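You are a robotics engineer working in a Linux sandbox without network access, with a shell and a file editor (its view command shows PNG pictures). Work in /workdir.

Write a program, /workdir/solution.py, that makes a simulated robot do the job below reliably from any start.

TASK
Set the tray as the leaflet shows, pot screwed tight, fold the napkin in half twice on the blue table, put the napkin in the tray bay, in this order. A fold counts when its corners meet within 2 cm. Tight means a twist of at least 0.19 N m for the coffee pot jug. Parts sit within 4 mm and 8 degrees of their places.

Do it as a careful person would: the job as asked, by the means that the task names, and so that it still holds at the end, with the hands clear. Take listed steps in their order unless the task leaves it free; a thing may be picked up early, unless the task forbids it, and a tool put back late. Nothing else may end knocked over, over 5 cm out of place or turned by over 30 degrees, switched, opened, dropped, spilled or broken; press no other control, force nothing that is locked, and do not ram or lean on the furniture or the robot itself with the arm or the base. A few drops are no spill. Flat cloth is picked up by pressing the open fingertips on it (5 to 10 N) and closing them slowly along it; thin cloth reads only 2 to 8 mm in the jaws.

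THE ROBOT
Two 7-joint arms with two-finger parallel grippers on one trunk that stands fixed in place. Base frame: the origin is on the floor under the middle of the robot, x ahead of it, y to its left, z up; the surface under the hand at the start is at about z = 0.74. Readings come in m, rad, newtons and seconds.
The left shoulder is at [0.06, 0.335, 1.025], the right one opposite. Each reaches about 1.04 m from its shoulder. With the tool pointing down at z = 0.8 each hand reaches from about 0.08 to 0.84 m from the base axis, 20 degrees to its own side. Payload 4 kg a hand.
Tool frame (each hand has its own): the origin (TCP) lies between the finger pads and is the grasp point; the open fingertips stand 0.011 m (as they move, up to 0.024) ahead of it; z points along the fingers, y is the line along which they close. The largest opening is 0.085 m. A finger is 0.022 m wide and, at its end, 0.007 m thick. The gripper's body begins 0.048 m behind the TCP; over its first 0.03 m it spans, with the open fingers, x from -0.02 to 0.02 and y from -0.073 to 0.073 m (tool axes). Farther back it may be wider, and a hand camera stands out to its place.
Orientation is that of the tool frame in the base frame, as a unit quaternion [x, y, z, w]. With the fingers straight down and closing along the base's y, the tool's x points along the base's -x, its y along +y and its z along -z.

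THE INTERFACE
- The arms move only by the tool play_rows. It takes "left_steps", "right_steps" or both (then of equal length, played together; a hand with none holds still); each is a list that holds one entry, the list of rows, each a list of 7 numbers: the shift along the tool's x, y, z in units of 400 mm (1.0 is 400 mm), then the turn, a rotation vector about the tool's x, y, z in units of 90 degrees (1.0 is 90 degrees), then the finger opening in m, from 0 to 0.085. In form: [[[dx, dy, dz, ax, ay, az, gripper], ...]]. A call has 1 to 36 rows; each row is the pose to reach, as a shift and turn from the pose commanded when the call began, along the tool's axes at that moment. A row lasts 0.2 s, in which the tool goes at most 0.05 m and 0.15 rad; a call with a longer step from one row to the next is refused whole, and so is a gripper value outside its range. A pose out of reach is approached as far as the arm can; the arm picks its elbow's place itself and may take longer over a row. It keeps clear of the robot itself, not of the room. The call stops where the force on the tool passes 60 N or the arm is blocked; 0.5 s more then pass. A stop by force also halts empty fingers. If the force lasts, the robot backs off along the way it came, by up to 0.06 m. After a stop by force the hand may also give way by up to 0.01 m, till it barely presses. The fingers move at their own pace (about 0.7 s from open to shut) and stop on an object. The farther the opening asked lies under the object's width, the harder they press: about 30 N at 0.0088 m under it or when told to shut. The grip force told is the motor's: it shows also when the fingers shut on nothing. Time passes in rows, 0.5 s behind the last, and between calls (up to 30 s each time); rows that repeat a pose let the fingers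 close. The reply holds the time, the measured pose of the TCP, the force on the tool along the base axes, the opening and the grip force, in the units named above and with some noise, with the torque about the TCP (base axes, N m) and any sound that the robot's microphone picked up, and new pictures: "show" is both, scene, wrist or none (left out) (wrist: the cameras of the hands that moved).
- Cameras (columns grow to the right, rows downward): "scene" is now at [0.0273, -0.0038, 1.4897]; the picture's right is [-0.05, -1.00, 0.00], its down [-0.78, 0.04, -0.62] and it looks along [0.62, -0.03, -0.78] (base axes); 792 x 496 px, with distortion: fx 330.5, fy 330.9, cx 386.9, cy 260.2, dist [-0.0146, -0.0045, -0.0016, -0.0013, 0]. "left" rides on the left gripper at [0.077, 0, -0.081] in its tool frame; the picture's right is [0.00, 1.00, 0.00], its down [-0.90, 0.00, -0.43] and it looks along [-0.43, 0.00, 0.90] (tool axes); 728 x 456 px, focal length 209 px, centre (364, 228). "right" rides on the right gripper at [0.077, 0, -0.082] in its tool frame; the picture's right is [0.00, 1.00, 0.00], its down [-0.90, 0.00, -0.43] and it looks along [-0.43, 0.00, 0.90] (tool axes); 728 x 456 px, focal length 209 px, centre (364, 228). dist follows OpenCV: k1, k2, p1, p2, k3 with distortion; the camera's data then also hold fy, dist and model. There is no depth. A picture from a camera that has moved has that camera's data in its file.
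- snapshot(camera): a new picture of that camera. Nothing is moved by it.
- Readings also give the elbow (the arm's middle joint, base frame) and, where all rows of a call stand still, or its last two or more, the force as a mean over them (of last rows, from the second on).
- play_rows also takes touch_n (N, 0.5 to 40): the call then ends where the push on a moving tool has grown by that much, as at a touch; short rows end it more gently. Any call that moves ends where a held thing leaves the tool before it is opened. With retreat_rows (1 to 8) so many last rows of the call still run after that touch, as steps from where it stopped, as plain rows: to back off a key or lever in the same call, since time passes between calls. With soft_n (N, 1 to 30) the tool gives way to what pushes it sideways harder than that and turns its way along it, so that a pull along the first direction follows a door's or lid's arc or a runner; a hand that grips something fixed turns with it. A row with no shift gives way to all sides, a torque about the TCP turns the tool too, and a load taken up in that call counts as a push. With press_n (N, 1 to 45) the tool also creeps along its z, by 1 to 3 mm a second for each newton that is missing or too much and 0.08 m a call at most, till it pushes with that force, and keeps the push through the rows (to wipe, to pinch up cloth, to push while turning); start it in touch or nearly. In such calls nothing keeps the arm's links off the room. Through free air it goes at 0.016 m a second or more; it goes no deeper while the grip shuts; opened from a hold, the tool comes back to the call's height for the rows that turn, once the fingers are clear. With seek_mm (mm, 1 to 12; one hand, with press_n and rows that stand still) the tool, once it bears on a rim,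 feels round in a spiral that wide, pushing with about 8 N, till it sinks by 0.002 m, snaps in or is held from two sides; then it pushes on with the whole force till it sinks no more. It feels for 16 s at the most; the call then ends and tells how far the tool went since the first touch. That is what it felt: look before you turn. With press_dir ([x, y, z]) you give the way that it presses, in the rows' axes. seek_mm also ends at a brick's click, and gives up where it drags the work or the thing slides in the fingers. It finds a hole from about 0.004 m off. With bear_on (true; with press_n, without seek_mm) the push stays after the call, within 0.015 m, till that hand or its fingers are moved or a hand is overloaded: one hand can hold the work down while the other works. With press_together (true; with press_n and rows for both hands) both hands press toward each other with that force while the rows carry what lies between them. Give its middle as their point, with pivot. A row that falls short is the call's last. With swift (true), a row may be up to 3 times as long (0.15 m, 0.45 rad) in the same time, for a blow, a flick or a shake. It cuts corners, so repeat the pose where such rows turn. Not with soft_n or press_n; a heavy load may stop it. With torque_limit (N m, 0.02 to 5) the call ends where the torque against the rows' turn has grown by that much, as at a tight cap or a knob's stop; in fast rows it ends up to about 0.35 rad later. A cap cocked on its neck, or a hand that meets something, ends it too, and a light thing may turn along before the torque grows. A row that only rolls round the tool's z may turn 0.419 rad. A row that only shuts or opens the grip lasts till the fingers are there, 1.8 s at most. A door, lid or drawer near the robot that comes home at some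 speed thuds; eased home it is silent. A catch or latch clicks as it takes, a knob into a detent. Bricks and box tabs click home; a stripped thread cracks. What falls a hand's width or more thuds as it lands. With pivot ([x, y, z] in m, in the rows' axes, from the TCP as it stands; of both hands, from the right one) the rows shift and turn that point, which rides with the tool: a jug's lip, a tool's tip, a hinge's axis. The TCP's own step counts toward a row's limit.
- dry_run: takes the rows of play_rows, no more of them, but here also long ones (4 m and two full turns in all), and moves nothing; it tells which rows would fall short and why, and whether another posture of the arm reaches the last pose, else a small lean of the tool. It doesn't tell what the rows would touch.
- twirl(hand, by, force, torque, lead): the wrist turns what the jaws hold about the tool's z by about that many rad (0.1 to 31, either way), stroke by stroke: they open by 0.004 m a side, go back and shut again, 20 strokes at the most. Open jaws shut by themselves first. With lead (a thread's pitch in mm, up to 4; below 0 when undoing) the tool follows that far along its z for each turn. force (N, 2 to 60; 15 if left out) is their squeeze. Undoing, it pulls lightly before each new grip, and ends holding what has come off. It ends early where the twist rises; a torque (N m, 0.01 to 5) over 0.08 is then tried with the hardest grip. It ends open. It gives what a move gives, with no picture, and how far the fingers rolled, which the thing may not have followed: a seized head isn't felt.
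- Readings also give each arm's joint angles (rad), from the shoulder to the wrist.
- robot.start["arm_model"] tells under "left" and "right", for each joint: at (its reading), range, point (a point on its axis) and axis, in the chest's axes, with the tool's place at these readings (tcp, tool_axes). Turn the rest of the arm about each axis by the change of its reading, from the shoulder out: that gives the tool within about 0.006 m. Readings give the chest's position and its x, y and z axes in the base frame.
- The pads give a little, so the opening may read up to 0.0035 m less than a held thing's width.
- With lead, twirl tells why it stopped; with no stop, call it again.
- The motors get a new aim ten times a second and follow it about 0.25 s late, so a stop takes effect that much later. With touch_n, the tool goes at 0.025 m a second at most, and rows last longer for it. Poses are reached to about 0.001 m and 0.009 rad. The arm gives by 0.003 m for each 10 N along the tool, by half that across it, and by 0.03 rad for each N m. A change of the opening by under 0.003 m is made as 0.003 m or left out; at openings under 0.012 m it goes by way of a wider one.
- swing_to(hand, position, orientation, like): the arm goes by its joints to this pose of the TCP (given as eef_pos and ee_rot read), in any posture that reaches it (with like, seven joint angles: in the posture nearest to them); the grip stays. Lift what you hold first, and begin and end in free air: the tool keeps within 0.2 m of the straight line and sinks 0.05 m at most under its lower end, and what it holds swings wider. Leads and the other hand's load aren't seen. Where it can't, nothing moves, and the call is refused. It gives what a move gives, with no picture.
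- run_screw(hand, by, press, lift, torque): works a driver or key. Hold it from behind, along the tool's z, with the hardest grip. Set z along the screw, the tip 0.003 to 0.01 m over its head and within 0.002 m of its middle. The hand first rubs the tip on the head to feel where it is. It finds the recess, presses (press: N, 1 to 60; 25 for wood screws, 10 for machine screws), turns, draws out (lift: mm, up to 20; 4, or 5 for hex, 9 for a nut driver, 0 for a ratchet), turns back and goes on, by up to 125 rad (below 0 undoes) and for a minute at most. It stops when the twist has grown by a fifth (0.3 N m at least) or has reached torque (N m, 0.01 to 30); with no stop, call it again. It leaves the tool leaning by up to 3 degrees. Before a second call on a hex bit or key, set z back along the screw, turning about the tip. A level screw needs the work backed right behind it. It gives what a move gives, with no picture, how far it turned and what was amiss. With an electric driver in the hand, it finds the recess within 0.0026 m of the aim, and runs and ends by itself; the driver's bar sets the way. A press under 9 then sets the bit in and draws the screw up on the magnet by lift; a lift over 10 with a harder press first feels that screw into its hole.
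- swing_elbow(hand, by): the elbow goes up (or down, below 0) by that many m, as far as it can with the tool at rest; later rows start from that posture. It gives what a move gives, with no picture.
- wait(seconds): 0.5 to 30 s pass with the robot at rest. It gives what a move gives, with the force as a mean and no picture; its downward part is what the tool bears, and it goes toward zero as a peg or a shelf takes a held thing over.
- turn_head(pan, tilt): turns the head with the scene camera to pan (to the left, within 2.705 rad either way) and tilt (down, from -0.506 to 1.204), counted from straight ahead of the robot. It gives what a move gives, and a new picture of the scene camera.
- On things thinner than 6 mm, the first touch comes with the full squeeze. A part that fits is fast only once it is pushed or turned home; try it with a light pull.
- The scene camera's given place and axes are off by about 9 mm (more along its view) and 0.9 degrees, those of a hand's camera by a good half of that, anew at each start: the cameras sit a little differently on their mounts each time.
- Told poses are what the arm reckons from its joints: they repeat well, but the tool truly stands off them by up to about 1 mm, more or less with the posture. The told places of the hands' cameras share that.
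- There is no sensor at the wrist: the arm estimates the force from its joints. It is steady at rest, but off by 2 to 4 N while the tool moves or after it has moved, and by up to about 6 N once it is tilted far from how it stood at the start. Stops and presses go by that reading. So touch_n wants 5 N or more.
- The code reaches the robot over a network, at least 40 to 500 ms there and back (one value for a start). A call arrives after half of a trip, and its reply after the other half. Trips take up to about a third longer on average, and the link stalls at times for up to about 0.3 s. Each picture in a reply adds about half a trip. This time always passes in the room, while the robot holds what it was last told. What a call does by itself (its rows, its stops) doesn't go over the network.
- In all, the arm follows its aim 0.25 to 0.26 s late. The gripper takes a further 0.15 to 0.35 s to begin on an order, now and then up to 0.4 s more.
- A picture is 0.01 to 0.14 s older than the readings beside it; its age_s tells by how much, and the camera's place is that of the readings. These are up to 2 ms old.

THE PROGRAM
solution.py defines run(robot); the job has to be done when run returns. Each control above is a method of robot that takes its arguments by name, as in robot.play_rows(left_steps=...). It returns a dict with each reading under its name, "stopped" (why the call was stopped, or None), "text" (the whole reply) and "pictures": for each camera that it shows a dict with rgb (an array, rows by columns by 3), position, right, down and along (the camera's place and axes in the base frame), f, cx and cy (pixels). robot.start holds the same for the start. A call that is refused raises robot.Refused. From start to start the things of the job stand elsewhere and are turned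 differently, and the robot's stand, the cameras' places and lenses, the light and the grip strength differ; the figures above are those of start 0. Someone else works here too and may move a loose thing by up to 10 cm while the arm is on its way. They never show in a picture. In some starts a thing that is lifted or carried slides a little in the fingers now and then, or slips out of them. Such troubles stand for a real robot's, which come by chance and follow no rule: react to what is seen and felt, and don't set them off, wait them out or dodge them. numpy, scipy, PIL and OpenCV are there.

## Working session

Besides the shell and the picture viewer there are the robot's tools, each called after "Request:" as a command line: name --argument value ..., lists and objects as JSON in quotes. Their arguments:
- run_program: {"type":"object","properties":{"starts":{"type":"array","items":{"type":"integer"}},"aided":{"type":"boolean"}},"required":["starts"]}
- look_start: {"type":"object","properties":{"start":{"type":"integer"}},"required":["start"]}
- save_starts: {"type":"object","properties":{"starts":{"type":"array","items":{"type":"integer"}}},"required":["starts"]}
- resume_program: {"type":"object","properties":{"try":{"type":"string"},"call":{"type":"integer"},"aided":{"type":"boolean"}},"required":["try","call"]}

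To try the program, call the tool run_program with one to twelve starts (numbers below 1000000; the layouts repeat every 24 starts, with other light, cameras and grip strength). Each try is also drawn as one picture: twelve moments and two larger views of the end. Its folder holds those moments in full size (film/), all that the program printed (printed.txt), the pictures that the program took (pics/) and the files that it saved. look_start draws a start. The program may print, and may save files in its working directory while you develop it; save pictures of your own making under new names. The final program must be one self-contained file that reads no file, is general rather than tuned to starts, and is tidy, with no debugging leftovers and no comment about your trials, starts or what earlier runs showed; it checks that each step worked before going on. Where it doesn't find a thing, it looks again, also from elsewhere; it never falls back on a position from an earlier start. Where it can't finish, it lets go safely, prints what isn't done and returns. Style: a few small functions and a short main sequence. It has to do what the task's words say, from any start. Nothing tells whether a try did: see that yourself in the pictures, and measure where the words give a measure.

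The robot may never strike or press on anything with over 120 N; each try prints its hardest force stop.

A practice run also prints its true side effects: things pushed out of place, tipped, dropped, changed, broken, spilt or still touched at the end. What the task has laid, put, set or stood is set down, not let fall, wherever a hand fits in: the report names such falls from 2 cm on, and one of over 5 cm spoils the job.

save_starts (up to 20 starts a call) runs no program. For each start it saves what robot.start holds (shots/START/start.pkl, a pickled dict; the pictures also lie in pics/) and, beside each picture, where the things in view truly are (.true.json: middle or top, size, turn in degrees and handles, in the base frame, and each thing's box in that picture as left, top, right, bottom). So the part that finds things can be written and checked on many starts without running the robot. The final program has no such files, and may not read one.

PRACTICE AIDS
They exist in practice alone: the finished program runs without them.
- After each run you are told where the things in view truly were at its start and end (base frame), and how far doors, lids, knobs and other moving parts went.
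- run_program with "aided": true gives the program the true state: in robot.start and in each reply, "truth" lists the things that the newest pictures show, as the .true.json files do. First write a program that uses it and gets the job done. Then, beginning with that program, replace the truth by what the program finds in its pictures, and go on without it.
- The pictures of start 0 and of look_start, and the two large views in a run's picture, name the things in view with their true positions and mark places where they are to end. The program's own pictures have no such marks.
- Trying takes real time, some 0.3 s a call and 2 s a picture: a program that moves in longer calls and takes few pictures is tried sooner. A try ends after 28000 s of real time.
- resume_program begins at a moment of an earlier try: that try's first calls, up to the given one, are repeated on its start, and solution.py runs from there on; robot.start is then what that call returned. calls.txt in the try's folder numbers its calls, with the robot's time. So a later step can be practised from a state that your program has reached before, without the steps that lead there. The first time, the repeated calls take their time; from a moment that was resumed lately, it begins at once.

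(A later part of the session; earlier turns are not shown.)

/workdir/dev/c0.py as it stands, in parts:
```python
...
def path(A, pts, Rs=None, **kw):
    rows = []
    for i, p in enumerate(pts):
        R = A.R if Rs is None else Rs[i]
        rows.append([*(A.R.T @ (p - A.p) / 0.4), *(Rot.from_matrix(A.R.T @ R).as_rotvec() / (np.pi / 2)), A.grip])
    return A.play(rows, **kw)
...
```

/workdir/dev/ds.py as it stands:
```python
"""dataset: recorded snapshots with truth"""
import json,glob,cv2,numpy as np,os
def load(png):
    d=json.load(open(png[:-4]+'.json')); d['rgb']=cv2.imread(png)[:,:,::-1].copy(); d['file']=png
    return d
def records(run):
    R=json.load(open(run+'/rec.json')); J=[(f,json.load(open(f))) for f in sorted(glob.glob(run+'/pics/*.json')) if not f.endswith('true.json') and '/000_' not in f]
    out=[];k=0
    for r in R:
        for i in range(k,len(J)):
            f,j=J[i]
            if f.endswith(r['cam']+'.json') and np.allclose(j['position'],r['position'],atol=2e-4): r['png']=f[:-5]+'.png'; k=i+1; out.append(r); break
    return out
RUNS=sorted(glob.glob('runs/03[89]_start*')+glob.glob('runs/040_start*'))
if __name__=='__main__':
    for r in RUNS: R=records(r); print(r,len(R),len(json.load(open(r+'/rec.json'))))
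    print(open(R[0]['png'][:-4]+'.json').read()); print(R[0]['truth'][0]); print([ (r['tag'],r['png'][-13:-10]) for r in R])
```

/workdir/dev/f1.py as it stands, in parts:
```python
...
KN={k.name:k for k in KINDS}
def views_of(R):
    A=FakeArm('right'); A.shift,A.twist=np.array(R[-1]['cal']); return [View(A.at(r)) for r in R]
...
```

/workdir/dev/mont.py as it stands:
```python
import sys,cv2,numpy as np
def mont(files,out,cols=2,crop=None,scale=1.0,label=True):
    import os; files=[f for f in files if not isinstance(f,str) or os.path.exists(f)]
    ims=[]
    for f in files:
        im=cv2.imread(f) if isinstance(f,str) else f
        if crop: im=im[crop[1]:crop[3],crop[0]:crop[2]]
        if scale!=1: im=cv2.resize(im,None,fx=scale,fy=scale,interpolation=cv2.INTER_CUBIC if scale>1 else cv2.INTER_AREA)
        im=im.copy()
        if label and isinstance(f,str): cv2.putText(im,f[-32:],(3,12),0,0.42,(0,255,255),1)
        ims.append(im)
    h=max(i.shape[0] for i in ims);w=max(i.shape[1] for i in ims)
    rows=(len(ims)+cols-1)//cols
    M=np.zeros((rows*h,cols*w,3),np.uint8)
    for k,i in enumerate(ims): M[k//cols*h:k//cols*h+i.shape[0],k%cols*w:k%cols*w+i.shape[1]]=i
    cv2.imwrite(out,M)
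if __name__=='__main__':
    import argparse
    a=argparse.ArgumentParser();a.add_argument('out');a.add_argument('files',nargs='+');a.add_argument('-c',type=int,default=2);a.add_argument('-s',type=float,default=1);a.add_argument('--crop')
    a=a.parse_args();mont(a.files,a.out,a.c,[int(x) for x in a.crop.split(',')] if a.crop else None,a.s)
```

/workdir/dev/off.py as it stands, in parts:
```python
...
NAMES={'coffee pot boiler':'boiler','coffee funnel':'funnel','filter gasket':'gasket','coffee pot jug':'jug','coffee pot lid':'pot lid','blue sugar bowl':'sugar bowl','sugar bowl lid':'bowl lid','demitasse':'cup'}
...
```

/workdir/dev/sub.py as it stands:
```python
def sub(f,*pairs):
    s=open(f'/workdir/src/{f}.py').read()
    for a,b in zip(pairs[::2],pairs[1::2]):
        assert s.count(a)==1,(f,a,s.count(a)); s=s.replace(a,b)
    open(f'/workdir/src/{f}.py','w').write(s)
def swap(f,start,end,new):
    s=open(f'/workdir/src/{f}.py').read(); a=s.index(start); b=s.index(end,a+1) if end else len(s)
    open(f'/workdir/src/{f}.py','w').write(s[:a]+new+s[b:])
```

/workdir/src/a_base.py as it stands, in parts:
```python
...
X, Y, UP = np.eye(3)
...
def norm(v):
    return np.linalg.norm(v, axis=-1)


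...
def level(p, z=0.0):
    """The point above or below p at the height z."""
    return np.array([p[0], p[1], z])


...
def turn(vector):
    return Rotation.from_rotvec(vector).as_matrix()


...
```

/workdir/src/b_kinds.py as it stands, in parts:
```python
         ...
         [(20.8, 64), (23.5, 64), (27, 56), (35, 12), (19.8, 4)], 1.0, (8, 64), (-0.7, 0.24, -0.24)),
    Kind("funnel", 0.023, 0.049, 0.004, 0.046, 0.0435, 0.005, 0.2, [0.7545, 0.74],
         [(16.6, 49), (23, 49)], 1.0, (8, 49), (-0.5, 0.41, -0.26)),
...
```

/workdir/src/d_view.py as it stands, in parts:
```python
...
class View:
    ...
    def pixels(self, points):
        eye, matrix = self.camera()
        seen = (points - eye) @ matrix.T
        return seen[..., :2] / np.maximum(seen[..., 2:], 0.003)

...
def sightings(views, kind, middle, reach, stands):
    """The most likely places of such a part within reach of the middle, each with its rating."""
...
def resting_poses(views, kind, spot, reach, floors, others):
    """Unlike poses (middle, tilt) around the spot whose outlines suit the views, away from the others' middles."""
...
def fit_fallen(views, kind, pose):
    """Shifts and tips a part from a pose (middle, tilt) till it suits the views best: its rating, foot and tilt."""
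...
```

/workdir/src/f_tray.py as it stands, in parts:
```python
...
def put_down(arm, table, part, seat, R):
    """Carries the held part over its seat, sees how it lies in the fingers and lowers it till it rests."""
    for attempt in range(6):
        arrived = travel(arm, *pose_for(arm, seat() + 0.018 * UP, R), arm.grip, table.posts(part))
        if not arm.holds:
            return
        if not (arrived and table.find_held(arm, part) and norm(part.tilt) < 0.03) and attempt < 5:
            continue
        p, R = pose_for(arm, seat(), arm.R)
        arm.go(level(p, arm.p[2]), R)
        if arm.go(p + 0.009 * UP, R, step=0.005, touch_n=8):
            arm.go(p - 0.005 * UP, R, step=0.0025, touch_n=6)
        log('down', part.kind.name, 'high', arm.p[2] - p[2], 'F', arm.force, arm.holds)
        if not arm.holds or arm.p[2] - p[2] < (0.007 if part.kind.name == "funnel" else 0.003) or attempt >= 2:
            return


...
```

Request:
run_program --starts '[60,61,62,63,64,65]' --aided true

```text
start 60: the program ran to its end; ended at 437 s after 228 calls; force stops 0; side effects: none; picture: runs/048_start60/film.png
truly, at the start (base frame, m): coffee pot boiler middle [0.815, 0.069, 0.772], turned -1.0 degrees; coffee funnel middle [0.52, -0.163, 0.779], turned -87.0 degrees; filter gasket middle [0.524, -0.233, 0.762], turned -87.0 degrees; coffee pot lid middle [0.707, 0.031, 0.757], turned -93.0 degrees; demitasse middle [0.519, -0.374, 0.762], turned -121.0 degrees; demitasse middle [0.6, -0.577, 0.762], turned -132.0 degrees; blue sugar bowl middle [0.533, 0.074, 0.758], turned -75.0 degrees; sugar bowl lid middle [0.618, 0.026, 0.755], turned 121.0 degrees; coffee pot jug middle [0.522, -0.048, 0.775], turned 94.0 degrees; napkin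 middle [0.651, 0.292, 0.74], its own corners [[0.488, 0.442, 0.741], [0.501, 0.141, 0.741], [0.804, 0.147, 0.741], [0.792, 0.449, 0.742]], 100% lying open; blue table top [0.815, 0.0, 0.74], turned -90.0 degrees; tray bay top [0.72, -0.332, 0.745], turned -90.0 degrees; funnel rest middle [0.522, -0.198, 0.759], turned -87.0 degrees; coffee tray middle [0.72, -0.25, 0.75], turned -90.0 degrees
truly, at the end (base frame, m): coffee pot boiler middle [0.918, 0.075, 0.772], turned -84.0 degrees; coffee funnel middle [0.65, -0.16, 0.76], turned -78.0 degrees; filter gasket middle [0.701, -0.249, 0.749], turned -102.0 degrees; coffee pot lid middle [0.811, -0.021, 0.772], turned -15.0 degrees; demitasse middle [0.56, -0.326, 0.762], turned -146.0 degrees; demitasse middle [0.608, -0.485, 0.762], turned -150.0 degrees; blue sugar bowl middle [0.558, -0.061, 0.758], turned -101.0 degrees; sugar bowl lid middle [0.715, -0.075, 0.768], turned 78.0 degrees; coffee pot jug middle [0.774, -0.09, 0.779], turned 51.0 degrees; napkin middle [0.651, 0.292, 0.74], its own corners [[0.488, 0.442, 0.741], [0.501, 0.141, 0.741], [0.804, 0.147, 0.741], [0.792, 0.449, 0.742]], 100% lying open; blue table top [0.815, 0.0, 0.74], turned -90.0 degrees; tray bay top [0.72, -0.332, 0.745], turned -90.0 degrees; coffee tray middle [0.72, -0.25, 0.75], turned -90.0 degrees; funnel rest middle [0.522, -0.198, 0.759], turned -87.0 degrees; coffee tray leaflet middle [1.05, -0.239, 0.873], turned -87.0 degrees
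boiler 0 0|boiler 1 103|funnel 0 62|gasket 0 0|gasket 1 0|jug 0 0|jug 1 90|pot li 0 0|pot li 1 41|sugar  0 0|sugar  1 0|bowl l 0 0|bowl l 1 40|cup 0 74|cup 0 74|

start 61: the program ran to its end; ended at 385 s after 190 calls; force stops 0; side effects: none; picture: runs/048_start61/film.png
truly, at the start (base frame, m): coffee pot boiler middle [0.866, 0.107, 0.772], turned -4.0 degrees; coffee funnel middle [0.534, -0.102, 0.779], turned -82.0 degrees; filter gasket middle [0.544, -0.171, 0.762], turned -82.0 degrees; coffee pot lid middle [0.736, 0.082, 0.757], turned 8.0 degrees; demitasse middle [0.548, -0.308, 0.762], turned -48.0 degrees; demitasse middle [0.496, -0.399, 0.762], turned 75.0 degrees; blue sugar bowl middle [0.546, 0.134, 0.758], turned -94.0 degrees; sugar bowl lid middle [0.653, 0.122, 0.755], turned -79.0 degrees; coffee pot jug middle [0.55, 0.006, 0.775], turned 91.0 degrees; napkin middle [0.732, 0.372, 0.74], its own corners [[0.537, 0.477, 0.741], [0.625, 0.188, 0.741], [0.917, 0.271, 0.741], [0.829, 0.56, 0.742]], 100% lying open; blue table top [0.815, 0.05, 0.74], turned -90.0 degrees; tray bay top [0.72, -0.282, 0.745], turned -90.0 degrees; funnel rest middle [0.539, -0.136, 0.759], turned -82.0 degrees; coffee tray middle [0.72, -0.2, 0.75], turned -90.0 degrees
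truly, at the end (base frame, m): coffee pot boiler middle [0.895, 0.061, 0.772], turned -26.0 degrees; coffee funnel middle [0.587, -0.059, 0.754], turned 22.0 degrees; filter gasket middle [0.589, -0.143, 0.756], turned -62.0 degrees; coffee pot lid middle [0.753, 0.023, 0.767], turned 6.0 degrees; demitasse middle [0.647, -0.133, 0.771], turned -83.0 degrees; demitasse middle [0.584, -0.191, 0.77], turned 89.0 degrees; blue sugar bowl middle [0.789, 0.175, 0.764], turned -39.0 degrees; sugar bowl lid middle [0.687, 0.1, 0.754], turned 110.0 degrees; coffee pot jug middle [0.652, 0.042, 0.779], turned 89.0 degrees; napkin middle [0.732, 0.372, 0.74], its own corners [[0.537, 0.477, 0.741], [0.625, 0.188, 0.741], [0.917, 0.271, 0.741], [0.829, 0.56, 0.742]], 100% lying open; blue table top [0.815, 0.05, 0.74], turned -90.0 degrees; tray bay top [0.72, -0.282, 0.745], turned -90.0 degrees; funnel rest middle [0.539, -0.136, 0.759], turned -82.0 degrees; coffee tray middle [0.72, -0.2, 0.75], turned -90.0 degrees; coffee tray leaflet middle [1.028, -0.25, 0.873], turned -95.0 degrees
boiler 0 0|boiler 1 0|funnel 0 62|gasket 0 52|jug 0 21|pot li 0 22|sugar  0 0|sugar  1 76|FAILED the bowl lid is not to be seen
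cup 0 93|cup 0 0|cup 1 33|

start 62: the program ran to its end; ended at 317 s after 174 calls; force stops 0; side effects: none; picture: runs/048_start62/film.png
truly, at the start (base frame, m): coffee pot boiler middle [0.797, 0.027, 0.772], turned -178.0 degrees; coffee funnel middle [0.476, -0.154, 0.779], turned -87.0 degrees; filter gasket middle [0.479, -0.224, 0.762], turned -87.0 degrees; coffee pot lid middle [0.689, 0.08, 0.757], turned -88.0 degrees; demitasse middle [0.458, -0.308, 0.762], turned -169.0 degrees; demitasse middle [0.508, -0.46, 0.762], turned -160.0 degrees; blue sugar bowl middle [0.565, 0.08, 0.758], turned -142.0 degrees; sugar bowl lid middle [0.658, -0.006, 0.755], turned -138.0 degrees; coffee pot jug middle [0.49, -0.045, 0.775], turned 90.0 degrees; napkin middle [0.573, 0.311, 0.74], its own corners [[0.416, 0.468, 0.741], [0.417, 0.165, 0.741], [0.721, 0.161, 0.741], [0.72, 0.462, 0.742]], 100% lying open; blue table top [0.765, 0.0, 0.74], turned -90.0 degrees; tray bay top [0.67, -0.332, 0.745], turned -90.0 degrees; funnel rest middle [0.477, -0.189, 0.759], turned -87.0 degrees; coffee tray middle [0.67, -0.25, 0.75], turned -90.0 degrees
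truly, at the end (base frame, m): coffee pot boiler middle [0.779, -0.027, 0.783], turned 175.0 degrees; coffee funnel middle [0.64, -0.138, 0.76], turned 97.0 degrees; filter gasket middle [0.608, -0.172, 0.759], turned -101.0 degrees; coffee pot lid middle [0.702, 0.004, 0.771], turned -119.0 degrees; demitasse middle [0.525, -0.249, 0.767], turned -176.0 degrees; demitasse middle [0.468, -0.344, 0.762], turned -6.0 degrees; blue sugar bowl middle [0.631, -0.027, 0.763], turned 135.0 degrees; sugar bowl lid middle [0.68, -0.017, 0.755], turned -133.0 degrees; coffee pot jug middle [0.541, -0.021, 0.78], turned 84.0 degrees; napkin middle [0.573, 0.311, 0.74], its own corners [[0.416, 0.468, 0.741], [0.417, 0.165, 0.741], [0.721, 0.161, 0.741], [0.72, 0.462, 0.742]], 100% lying open; blue table top [0.765, 0.0, 0.74], turned -90.0 degrees; tray bay top [0.67, -0.332, 0.745], turned -90.0 degrees; coffee tray middle [0.67, -0.25, 0.75], turned -90.0 degrees; funnel rest middle [0.477, -0.188, 0.759], turned -87.0 degrees; coffee tray leaflet middle [0.958, -0.256, 0.873], turned -97.0 degrees
boiler 0 23|funnel 0 62|gasket 0 33|jug 0 22|pot li 0 39|sugar  0 0|sugar  1 76|FAILED the bowl lid is not to be seen
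cup 0 51|cup 0 0|cup 1 180|

start 63: the program ran to its end; ended at 394 s after 206 calls; force stops 0; side effects: none; picture: runs/048_start63/film.png
truly, at the start (base frame, m): coffee pot boiler middle [0.784, 0.03, 0.772], turned -106.0 degrees; coffee funnel middle [0.501, -0.181, 0.779], turned -89.0 degrees; filter gasket middle [0.502, -0.251, 0.762], turned -89.0 degrees; coffee pot lid middle [0.659, 0.035, 0.757], turned -109.0 degrees; demitasse middle [0.533, -0.533, 0.762], turned 132.0 degrees; demitasse middle [0.479, -0.383, 0.762], turned 18.0 degrees; blue sugar bowl middle [0.473, 0.079, 0.758], turned -86.0 degrees; sugar bowl lid middle [0.55, 0.1, 0.755], turned -95.0 degrees; coffee pot jug middle [0.452, -0.035, 0.775], turned -132.0 degrees; napkin middle [0.66, 0.341, 0.74], its own corners [[0.453, 0.422, 0.741], [0.576, 0.145, 0.741], [0.856, 0.263, 0.741], [0.734, 0.539, 0.742]], 100% lying open; blue table top [0.765, 0.0, 0.74], turned -90.0 degrees; tray bay top [0.67, -0.332, 0.745], turned -90.0 degrees; funnel rest middle [0.502, -0.216, 0.759], turned -89.0 degrees; coffee tray middle [0.67, -0.25, 0.75], turned -90.0 degrees; coffee tray leaflet middle [0.952, -0.3, 0.873], turned -87.0 degrees
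truly, at the end (base frame, m): coffee pot boiler middle [0.813, -0.012, 0.772], turned -127.0 degrees; coffee funnel middle [0.627, -0.156, 0.76], turned -101.0 degrees; filter gasket middle [0.529, -0.239, 0.753], turned -84.0 degrees; coffee pot lid middle [0.677, 0.01, 0.757], turned -159.0 degrees; demitasse middle [0.619, -0.477, 0.762], turned 118.0 degrees; demitasse middle [0.53, -0.352, 0.762], turned -74.0 degrees; blue sugar bowl middle [0.721, -0.026, 0.762], turned 160.0 degrees; sugar bowl lid middle [0.684, -0.029, 0.76], turned -62.0 degrees; coffee pot jug middle [0.599, -0.104, 0.788], turned -141.0 degrees; napkin middle [0.66, 0.341, 0.74], its own corners [[0.453, 0.422, 0.741], [0.576, 0.145, 0.741], [0.856, 0.263, 0.741], [0.734, 0.539, 0.742]], 100% lying open; blue table top [0.765, 0.0, 0.74], turned -90.0 degrees; tray bay top [0.67, -0.332, 0.745], turned -90.0 degrees; coffee tray middle [0.67, -0.25, 0.75], turned -90.0 degrees; funnel rest middle [0.501, -0.216, 0.759], turned -89.0 degrees; coffee tray leaflet middle [0.952, -0.3, 0.873], turned -87.0 degrees
boiler 0 0|boiler 1 0|funnel 0 62|gasket 0 26|jug 0 36|pot li 0 0|pot li 1 0|sugar  0 0|sugar  1 168|bowl l 0 0|bowl l 1 107|cup 0 0|cup 1 74|cup 0 74|

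start 64: the program ran to its end; ended at 447 s after 218 calls; force stops 0; side effects: none; picture: runs/048_start64/film.png
truly, at the start (base frame, m): coffee pot boiler middle [0.838, 0.112, 0.772], turned 174.0 degrees; coffee funnel middle [0.46, -0.275, 0.765], turned -165.0 degrees; filter gasket middle [0.452, -0.167, 0.762], turned -95.0 degrees; coffee pot lid middle [0.724, 0.104, 0.757], turned -95.0 degrees; demitasse middle [0.402, -0.344, 0.762], turned 92.0 degrees; demitasse middle [0.496, -0.484, 0.762], turned -60.0 degrees; blue sugar bowl middle [0.517, 0.04, 0.758], turned -97.0 degrees; sugar bowl lid middle [0.51, 0.132, 0.755], turned -77.0 degrees; coffee pot jug middle [0.425, 0.013, 0.775], turned 97.0 degrees; napkin middle [0.556, 0.343, 0.74], its own corners [[0.402, 0.503, 0.741], [0.397, 0.2, 0.741], [0.701, 0.19, 0.741], [0.706, 0.492, 0.742]], 100% lying open; blue table top [0.715, 0.05, 0.74], turned -90.0 degrees; tray bay top [0.62, -0.282, 0.745], turned -90.0 degrees; funnel rest middle [0.455, -0.132, 0.759], turned -95.0 degrees; coffee tray middle [0.62, -0.2, 0.75], turned -90.0 degrees; coffee tray leaflet middle [0.901, -0.206, 0.873], turned -95.0 degrees
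truly, at the end (base frame, m): coffee pot boiler middle [0.85, 0.048, 0.772], turned -172.0 degrees; coffee funnel middle [0.463, -0.269, 0.754], turned -167.0 degrees; filter gasket middle [0.602, -0.094, 0.749], turned -98.0 degrees; coffee pot lid middle [0.743, 0.024, 0.766], turned -73.0 degrees; demitasse middle [0.435, -0.378, 0.762], turned 90.0 degrees; demitasse middle [0.546, -0.365, 0.768], turned 30.0 degrees; blue sugar bowl middle [0.537, 0.027, 0.764], turned -103.0 degrees; sugar bowl lid middle [0.558, -0.088, 0.76], turned -18.0 degrees; coffee pot jug middle [0.648, -0.024, 0.778], turned 86.0 degrees; napkin middle [0.556, 0.343, 0.74], its own corners [[0.402, 0.503, 0.741], [0.397, 0.2, 0.741], [0.701, 0.19, 0.741], [0.706, 0.492, 0.742]], 100% lying open; blue table top [0.715, 0.05, 0.74], turned -90.0 degrees; tray bay top [0.62, -0.282, 0.745], turned -90.0 degrees; coffee tray middle [0.62, -0.2, 0.75], turned -90.0 degrees; funnel rest middle [0.455, -0.132, 0.759], turned -95.0 degrees; coffee tray leaflet middle [0.902, -0.231, 0.873], turned -93.0 degrees
boiler 0 0|boiler 1 0|FAILED the funnel could not be gripped
gasket 0 0|gasket 1 0|jug 0 0|jug 1 75|pot li 0 0|pot li 1 21|sugar  0 45|bowl l 0 130|cup 0 74|cup 0 73|

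start 65: the program ran to its end; ended at 449 s after 242 calls; force stops 0; side effects: none; picture: runs/048_start65/film.png
truly, at the start (base frame, m): coffee pot boiler middle [0.795, -0.032, 0.772], turned -10.0 degrees; coffee funnel middle [0.462, -0.219, 0.779], turned -74.0 degrees; filter gasket middle [0.481, -0.286, 0.762], turned -74.0 degrees; coffee pot lid middle [0.662, 0.009, 0.757], turned 15.0 degrees; demitasse middle [0.504, -0.384, 0.762], turned 94.0 degrees; demitasse middle [0.489, -0.55, 0.762], turned -30.0 degrees; blue sugar bowl middle [0.434, 0.018, 0.758], turned -81.0 degrees; sugar bowl lid middle [0.536, 0.031, 0.755], turned -124.0 degrees; coffee pot jug middle [0.498, -0.09, 0.775], turned 93.0 degrees; napkin middle [0.649, 0.276, 0.74], its own corners [[0.535, 0.466, 0.741], [0.462, 0.173, 0.741], [0.755, 0.094, 0.741], [0.828, 0.387, 0.742]], 100% lying open; blue table top [0.765, -0.05, 0.74], turned -90.0 degrees; tray bay top [0.67, -0.382, 0.745], turned -90.0 degrees; funnel rest middle [0.471, -0.253, 0.759], turned -74.0 degrees; coffee tray middle [0.67, -0.3, 0.75], turned -90.0 degrees
truly, at the end (base frame, m): coffee pot boiler middle [0.856, -0.104, 0.772], turned 20.0 degrees; coffee funnel middle [0.638, -0.224, 0.76], turned 43.0 degrees; filter gasket middle [0.672, -0.147, 0.754], turned -44.0 degrees; coffee pot lid middle [0.69, -0.06, 0.757], turned 12.0 degrees; demitasse middle [0.583, -0.249, 0.772], turned 98.0 degrees; demitasse middle [0.607, -0.344, 0.768], turned -81.0 degrees; blue sugar bowl middle [0.535, 0.056, 0.764], turned -104.0 degrees; sugar bowl lid middle [0.757, -0.122, 0.771], turned 160.0 degrees; coffee pot jug middle [0.596, -0.124, 0.793], turned 78.0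 degrees; napkin middle [0.649, 0.276, 0.74], its own corners [[0.535, 0.466, 0.741], [0.462, 0.173, 0.741], [0.755, 0.094, 0.741], [0.828, 0.387, 0.742]], 100% lying open; blue table top [0.765, -0.05, 0.74], turned -90.0 degrees; tray bay top [0.67, -0.382, 0.745], turned -90.0 degrees; coffee tray middle [0.67, -0.3, 0.75], turned -90.0 degrees; funnel rest middle [0.471, -0.253, 0.759], turned -74.0 degrees; coffee tray leaflet middle [0.999, -0.244, 0.873], turned -87.0 degrees
boiler 0 0|boiler 1 0|funnel 0 62|gasket 0 0|gasket 1 18|jug 0 12|pot li 0 0|pot li 1 0|sugar  0 0|sugar  1 76|bowl l 0 0|bowl l 1 27|cup 0 0|cup 1 16|cup 0 0|cup 1 74|
```

```bash
cd /workdir
grep -n -i "funnel" runs/048_start64/log.txt | head -30 | cut -c1-200; grep -n "NOT OK" runs/048_start*/log.txt | grep -v "left the tool" | cut -c1-220 | head -20; python - <<'E'
import sys; sys.path.insert(0,'/workdir/dev')
from off import *
R=records('runs/048_start64')
for r in R[20:34]: print(r['tag'],round(r['t']),r['png'][-13:],np.round(r['p'],3),[(t['centre'],t['tilt']) for t in r['truth'] if t['name']=='coffee funnel'])
E
```

```text
1:36   fit funnel 0.6898
17:117   fit funnel 0.5764
18:117     ERR find funnel [0 -0.7 -0.5] tilt 0 0 true-tray [-160 -75 -5] tray [0 -1 0]
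20:122 grip funnel lean 0.2 h 0.1745 0.3491 w -0.0049 False
21:128   fit funnel 0.1043
22:138   search funnel 0.1585 [0.408 -0.339 0.746]
23:138   fit funnel 0.2665
24:138     ERR search funnel [-0.055 -0.07 0.017] tilt 0 62 true-tray [-157 -69 -16] tray [0 -1 0]
25:138     ERR find funnel [-0.055 -0.07 0.017] tilt 0 62 true-tray [-157 -69 -16] tray [0 -1 0]
26:143   fit funnel 0.4191
27:143     ERR find funnel [-0.057 -0.075 0.017] tilt 0 62 true-tray [-157 -69 -16] tray [0 -1 0]
28:148 grip funnel lean 0.2 h 0 0.3491 w -0.0049 False
29:154   fit funnel 0.428
30:154     ERR find funnel [-0.057 -0.075 0.017] tilt 0 62 true-tray [-157 -69 -16] tray [0 -1 0]
31:159 grip funnel lean 0.2 h 0 0.3491 w -0.0049 False
32:164   fit funnel 0.4837
33:164     ERR find funnel [-0.057 -0.075 0.017] tilt 0 62 true-tray [-157 -69 -16] tray [0 -1 0]
34:169 grip funnel lean 0.2 h 0 0.3491 w -0.0049 False
35:174   fit funnel 0.4462
36:174     ERR find funnel [-0.057 -0.076 0.017] tilt 0 62 true-tray [-157 -69 -16] tray [0 -1 0]
37:180 grip funnel lean 0.2 h 0 0.3491 w -0.0049 False
find 117 063_right.png [ 0.457 -0.277  0.856] [([0.46, -0.275, 0.765], 0)]
find 128 070_right.png [ 0.458 -0.277  0.857] [([0.463, -0.269, 0.754], 62)]
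look_around 131 072_right.png [ 0.406 -0.385  0.94 ] [([0.463, -0.269, 0.754], 62)]
look_around 135 075_right.png [ 0.376 -0.187  0.94 ] [([0.463, -0.269, 0.754], 62)]
look_around 138 077_right.png [ 0.49  -0.272  0.94 ] [([0.463, -0.269, 0.754], 62)]
find 143 080_right.png [ 0.405 -0.338  0.864] [([0.463, -0.269, 0.754], 62)]
find 154 087_right.png [ 0.404 -0.344  0.864] [([0.463, -0.269, 0.754], 62)]
find 164 095_right.png [ 0.403 -0.344  0.863] [([0.463, -0.269, 0.754], 62)]
find 174 102_right.png [ 0.404 -0.345  0.864] [([0.463, -0.269, 0.754], 62)]
find 189 110_right.png [ 0.449 -0.168  0.832] [([0.463, -0.269, 0.754], 62)]
look_around 202 118_right.png [ 0.565 -0.222  0.939] [([0.463, -0.269, 0.754], 62)]
look_around 206 121_right.png [ 0.485 -0.039  0.939] [([0.463, -0.269, 0.754], 62)]
look_around 210 123_right.png [ 0.617 -0.091  0.94 ] [([0.463, -0.269, 0.754], 62)]
find 214 125_right.png [ 0.558 -0.116  0.825] [([0.463, -0.269, 0.754], 62)]
```

```bash
cd /workdir && sed -n 17,22p runs/048_start64/log.txt; sed -n 55,70p runs/048_start64/calls.txt | cut -c1-200; rm -f v/m.png; python dev/mont.py v/m.png runs/048_start64/pics/{063,070}_right.png -c 2 -s 1.6 --crop 150,60,580,400; python - <<'E'
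import json,glob
for s in range(24):
    T=json.load(open(glob.glob(f'/workdir/shots/{s}/pics/*scene*.true.json')[0])); T=T if isinstance(T,list) else T.get('things',T)
    f=[t for t in T if t['name']=='coffee funnel']
    print(s,f[0]['centre'][2] if f else None,end='; ')
E
```

```text
117   fit funnel 0.5764
117     ERR find funnel [0 -0.7 -0.5] tilt 0 0 true-tray [-160 -75 -5] tray [0 -1 0]
122 NOT OK right [-0.1 -0.2 0.1] [-0.3 0.58 -0.57 2.17 0.91 0.39 -0.83] stopped in row 1 (right hand): the held thing left the tool; the commanded pose is now the measured one
122 grip funnel lean 0.2 h 0.1745 0.3491 w -0.0049 False
128   fit funnel 0.1043
138   search funnel 0.1585 [0.408 -0.339 0.746]
55 131.0 s play_rows
56 131.4 s snapshot
57 134.7 s play_rows
58 135.1 s snapshot
59 138.1 s play_rows
60 138.4 s snapshot
61 143.1 s play_rows
62 143.4 s snapshot
63 145.2 s play_rows
64 146.9 s play_rows
65 148.5 s play_rows
66 150.8 s play_rows
67 153.6 s play_rows
68 154.0 s snapshot
69 155.8 s play_rows
70 157.4 s play_rows
0 0.779; 1 0.779; 2 0.765; 3 0.779; 4 0.765; 5 0.779; 6 0.765; 7 0.765; 8 0.779; 9 0.765; 10 0.779; 11 0.765; 12 0.779; 13 0.779; 14 0.779; 15 0.779; 16 0.765; 17 0.779; 18 0.779; 19 0.779; 20 0.779; 21 0.765; 22 0.765; 23 0.765; 
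```

View /workdir/v/m.png

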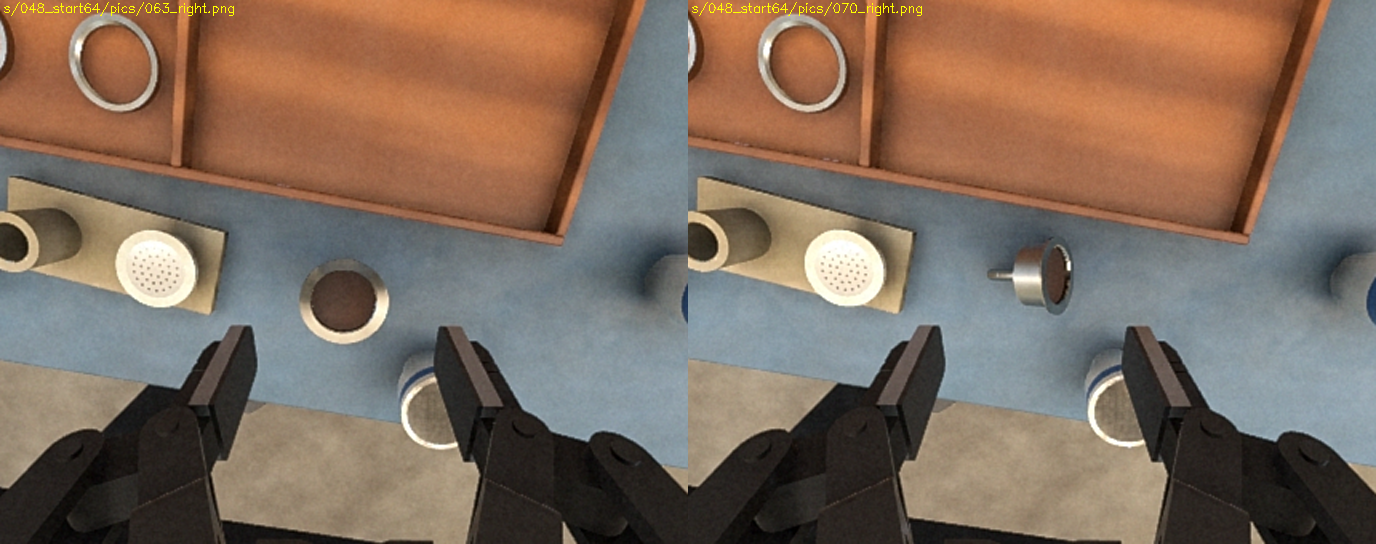

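```bash
cd /workdir && python - <<'E'
import sys; sys.path.insert(0,'dev')
from sub import *
sub('b_kinds','0.004, 0.046, 0.0435, 0.005','0.004, 0.046, 0.039, 0.005')
sub('f_tray','(0.007 if part.kind.name','(0.012 if part.kind.name')
E
cat > dev/f3.py <<'E'
from f1 import *
def samples():
    for run in sorted(glob.glob('runs/048_start*')):
        R=records(run); n0=len(json.load(open(run+'/rec.json'))); assert len(R)==n0
        for i,m in enumerate(json.load(open(run+'/meta.json'))):
            rs=R[m['n']:m['n']+3]; C=np.array(m['truth']['centre']); O={}
            for r in rs:
                for t in r['truth']:
                    if t['name'] in NAMES and norm(t['centre']-C)>.002: O[t['name'],round(t['centre'][0],2),round(t['centre'][1],2)]=t['centre']
            yield f'{run[-2:]}.{i}',m,rs,C,list(O.values())+[level(m['stand'],.76)]
def err(k,foot,tilt,m):
    d=foot+turn(tilt)@UP*k.height/2-m['truth']['centre']
    return max(0,norm(d)-(.010 if k.name=='jug' else 0))*1e3,np.degrees(np.arccos(turn(tilt)[2,2]))-m['truth']['tilt']
if __name__=='__main__':
  for j,(tag,m,rs,C,others) in enumerate(samples()):
    if j%2!=int(sys.argv[1]): continue
    V=views_of(rs); k=KN[m['kind']]; spot=np.array(m['spot']); t0=time.time()
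    seen=sorted([s for s in sightings(V,k,spot,(.14,.14),[.74,.7455]) if norm((np.array(others)-s[1])[:,:2]).min()>.02],key=lambda s:-s[0])
    s=f"{tag} {k.name} tilt {m['truth']['tilt']} moved {norm((C-spot)[:2])*1e3:.0f} | upright {seen[0][0]:.2f} e{err(k,seen[0][1],np.zeros(3),m)[0]:.0f}"
    if m['truth']['tilt']>6:
        P=resting_poses(V,k,spot,.1,[.74,.7455],others)+[np.r_[s[1]+k.height/2*UP,0,0,0] for s in seen[:2]]
        F=sorted([fit_fallen(V,k,p) for p in P],key=lambda f:-f[0]); E=[err(k,*f[1:],m) for f in F]; ok=[e[0]<6 and abs(e[1])<12 for e in E]
        s+=f" | {'OK ' if ok[0] else 'BAD'} "+' '.join(f"{F[i][0]:.2f}/{E[i][0]:.0f}/{E[i][1]:.0f}" for i in [0]+[i for i in range(len(F)) if ok[i]!=ok[0]][:1])+f' {time.time()-t0:.0f}s'
    print(s,flush=True)
E
(python dev/f3.py 0 > v/f3a.txt 2>&1 &) ; python dev/f3.py 1 > v/f3b.txt 2>&1; sleep 30; cat v/f3a.txt v/f3b.txt | sort -k2,3 | grep -v "tilt 0 "; cat v/f3a.txt v/f3b.txt | grep "tilt 0 " | sort -k2,3 | awk '{printf "%s %s %s %s; ", $1,$2,$(NF-1),$NF}'
```

```text
60.1 boiler tilt 103 moved 120 | upright -0.01 e19 | BAD 0.34/9/6 0.31/5/-2 7s
62.0 boiler tilt 23 moved 40 | upright 0.15 e12 | OK  0.62/0/-0 0.32/10/131 8s
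60.12 bowl lid tilt 40 moved 14 | upright -0.11 e18 | OK  0.55/1/0 0.37/8/-3 9s
63.10 bowl lid tilt 107 moved 21 | upright -0.11 e48 | BAD 0.33/120/-82 8s
64.9 bowl lid tilt 130 moved 37 | upright -0.01 e2 | OK  0.51/2/2 0.37/44/-92 8s
65.11 bowl lid tilt 27 moved 15 | upright 0.08 e11 | OK  0.54/1/3 0.39/24/90 10s
60.13 cup tilt 74 moved 69 | upright 0.04 e96 | OK  0.55/2/1 0.51/5/-17 8s
60.14 cup tilt 74 moved 66 | upright 0.01 e170 | OK  0.52/2/-7 0.43/9/-24 6s
61.10 cup tilt 33 moved 7 | upright 0.28 e14 | OK  0.67/0/0 0.44/11/-23 6s
61.8 cup tilt 93 moved 23 | upright 0.01 e10 | BAD 0.39/11/-56 8s
62.7 cup tilt 51 moved 30 | upright 0.11 e20 | OK  0.53/1/0 0.36/10/30 7s
62.9 cup tilt 180 moved 90 | upright 0.04 e187 | BAD 0.66/7/-5 0.65/6/-5 6s
63.12 cup tilt 74 moved 71 | upright 0.06 e128 | OK  0.46/2/-0 0.43/8/-26 9s
63.13 cup tilt 74 moved 51 | upright -0.04 e7 | OK  0.56/3/-10 0.44/11/86 6s
64.10 cup tilt 74 moved 88 | upright 0.02 e106 | OK  0.56/2/-3 0.51/7/-23 6s
64.11 cup tilt 73 moved 46 | upright 0.03 e193 | BAD 0.42/199/-68 0.41/3/-1 6s
65.13 cup tilt 16 moved 19 | upright 0.31 e7 | OK  0.64/1/-1 0.42/89/128 10s
65.15 cup tilt 74 moved 39 | upright 0.08 e154 | BAD 0.43/118/-68 9s
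60.2 funnel tilt 62 moved 39 | upright 0.07 e69 | BAD 0.39/17/-5 8s
61.2 funnel tilt 62 moved 35 | upright 0.06 e59 | BAD 0.52/108/114 7s
62.1 funnel tilt 62 moved 54 | upright 0.08 e37 | BAD 0.45/157/-46 8s
63.2 funnel tilt 62 moved 31 | upright 0.08 e55 | BAD 0.55/117/2 9s
65.2 funnel tilt 62 moved 41 | upright 0.09 e25 | BAD 0.57/88/97 0.38/3/-1 10s
61.3 gasket tilt 52 moved 33 | upright 0.22 e58 | BAD 0.64/111/-41 0.60/1/-7 7s
62.2 gasket tilt 33 moved 35 | upright 0.26 e16 | BAD 0.40/15/-22 9s
63.3 gasket tilt 26 moved 33 | upright 0.36 e5 | OK  0.57/1/-3 0.37/39/151 8s
65.4 gasket tilt 18 moved 21 | upright 0.35 e6 | OK  0.67/1/-7 0.38/112/34 11s
60.6 jug tilt 90 moved 72 | upright -0.06 e13 | BAD 0.56/115/74 0.28/0/-12 10s
61.4 jug tilt 21 moved 39 | upright 0.19 e0 | OK  0.71/0/1 0.59/79/151 10s
62.3 jug tilt 22 moved 34 | upright 0.24 e0 | OK  0.75/0/-0 0.39/6/148 9s
63.4 jug tilt 36 moved 41 | upright 0.12 e4 | BAD 0.61/137/128 0.54/0/-2 10s
64.5 jug tilt 75 moved 71 | upright 0.02 e5 | OK  0.34/2/-8 0.33/18/15 11s
65.5 jug tilt 12 moved 31 | upright 0.16 e13 | OK  0.66/1/-1 0.56/6/0 11s
60.8 pot lid tilt 41 moved 43 | upright 0.08 e10 | OK  0.70/1/0 0.50/18/97 7s
61.5 pot lid tilt 22 moved 7 | upright 0.06 e6 | OK  0.75/1/-1 0.58/7/-3 7s
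62.4 pot lid tilt 39 moved 38 | upright 0.01 e47 | OK  0.70/1/-0 0.39/9/85 8s
64.7 pot lid tilt 21 moved 44 | upright 0.05 e10 | OK  0.81/1/0 0.39/10/133 8s
61.7 sugar bowl tilt 76 moved 171 | upright 0.08 e204 | BAD 0.42/130/95 6s
62.6 sugar bowl tilt 76 moved 29 | upright 0.04 e70 | BAD 0.40/5/-40 0.31/4/-0 9s
63.8 sugar bowl tilt 168 moved 54 | upright 0.04 e4 | BAD 0.46/4/-161 0.45/2/4 8s
64.8 sugar bowl tilt 45 moved 44 | upright 0.17 e10 | OK  0.59/1/-2 0.50/7/-39 8s
65.9 sugar bowl tilt 76 moved 168 | upright 0.03 e201 | BAD 0.44/256/57 7s
60.0 boiler 0.31 e1; 61.0 boiler 0.32 e1; 61.1 boiler 0.32 e1; 63.0 boiler 0.30 e1; 63.1 boiler 0.32 e2; 64.0 boiler 0.31 e1; 64.1 boiler 0.33 e1; 65.0 boiler 0.34 e1; 65.1 boiler 0.33 e1; 60.11 bowl 0.47 e1; 63.9 bowl 0.48 e1; 65.10 bowl 0.51 e2; 61.9 cup 0.56 e2; 62.8 cup 0.59 e1; 63.11 cup 0.53 e0; 65.12 cup 0.56 e0; 65.14 cup 0.59 e1; 60.3 gasket 0.48 e1; 60.4 gasket 0.44 e1; 64.2 gasket 0.23 e6; 64.3 gasket 0.44 e1; 65.3 gasket 0.34 e6; 60.5 jug 0.06 e10; 64.4 jug 0.08 e11; 60.7 pot 0.46 e1; 63.5 pot 0.47 e2; 63.6 pot 0.46 e2; 64.6 pot 0.41 e1; 65.6 pot 0.49 e2; 65.7 pot 0.49 e1; 60.10 sugar 0.50 e1; 60.9 sugar 0.50 e2; 61.6 sugar 0.50 e2; 62.5 sugar 0.44 e1; 63.7 sugar 0.49 e1; 65.8 sugar 0.51 e1; 
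```

```bash
cd /workdir && cat > dev/f4.py <<'E'
from f3 import *
ims=[]
for tag,m,rs,C,others in samples():
    if tag in sys.argv[1:]:
        V=views_of(rs)
        for v in V:
            c=v.pixels(C); x0,y0=np.clip(np.int32(c)-110,0,[1456-220,760-220]); im=v.rgb[y0:y0+220,x0:x0+220,::-1].copy(); cv2.putText(im,tag,(3,14),0,.5,(0,255,255),1); ims.append(im)
mont(ims,'v/m.png',6)
E
rm -f v/m.png; python dev/f4.py 60.2 61.2 62.1 63.2 65.2 61.8 65.15 64.11 62.2 60.6
```

```text
(no output)
```

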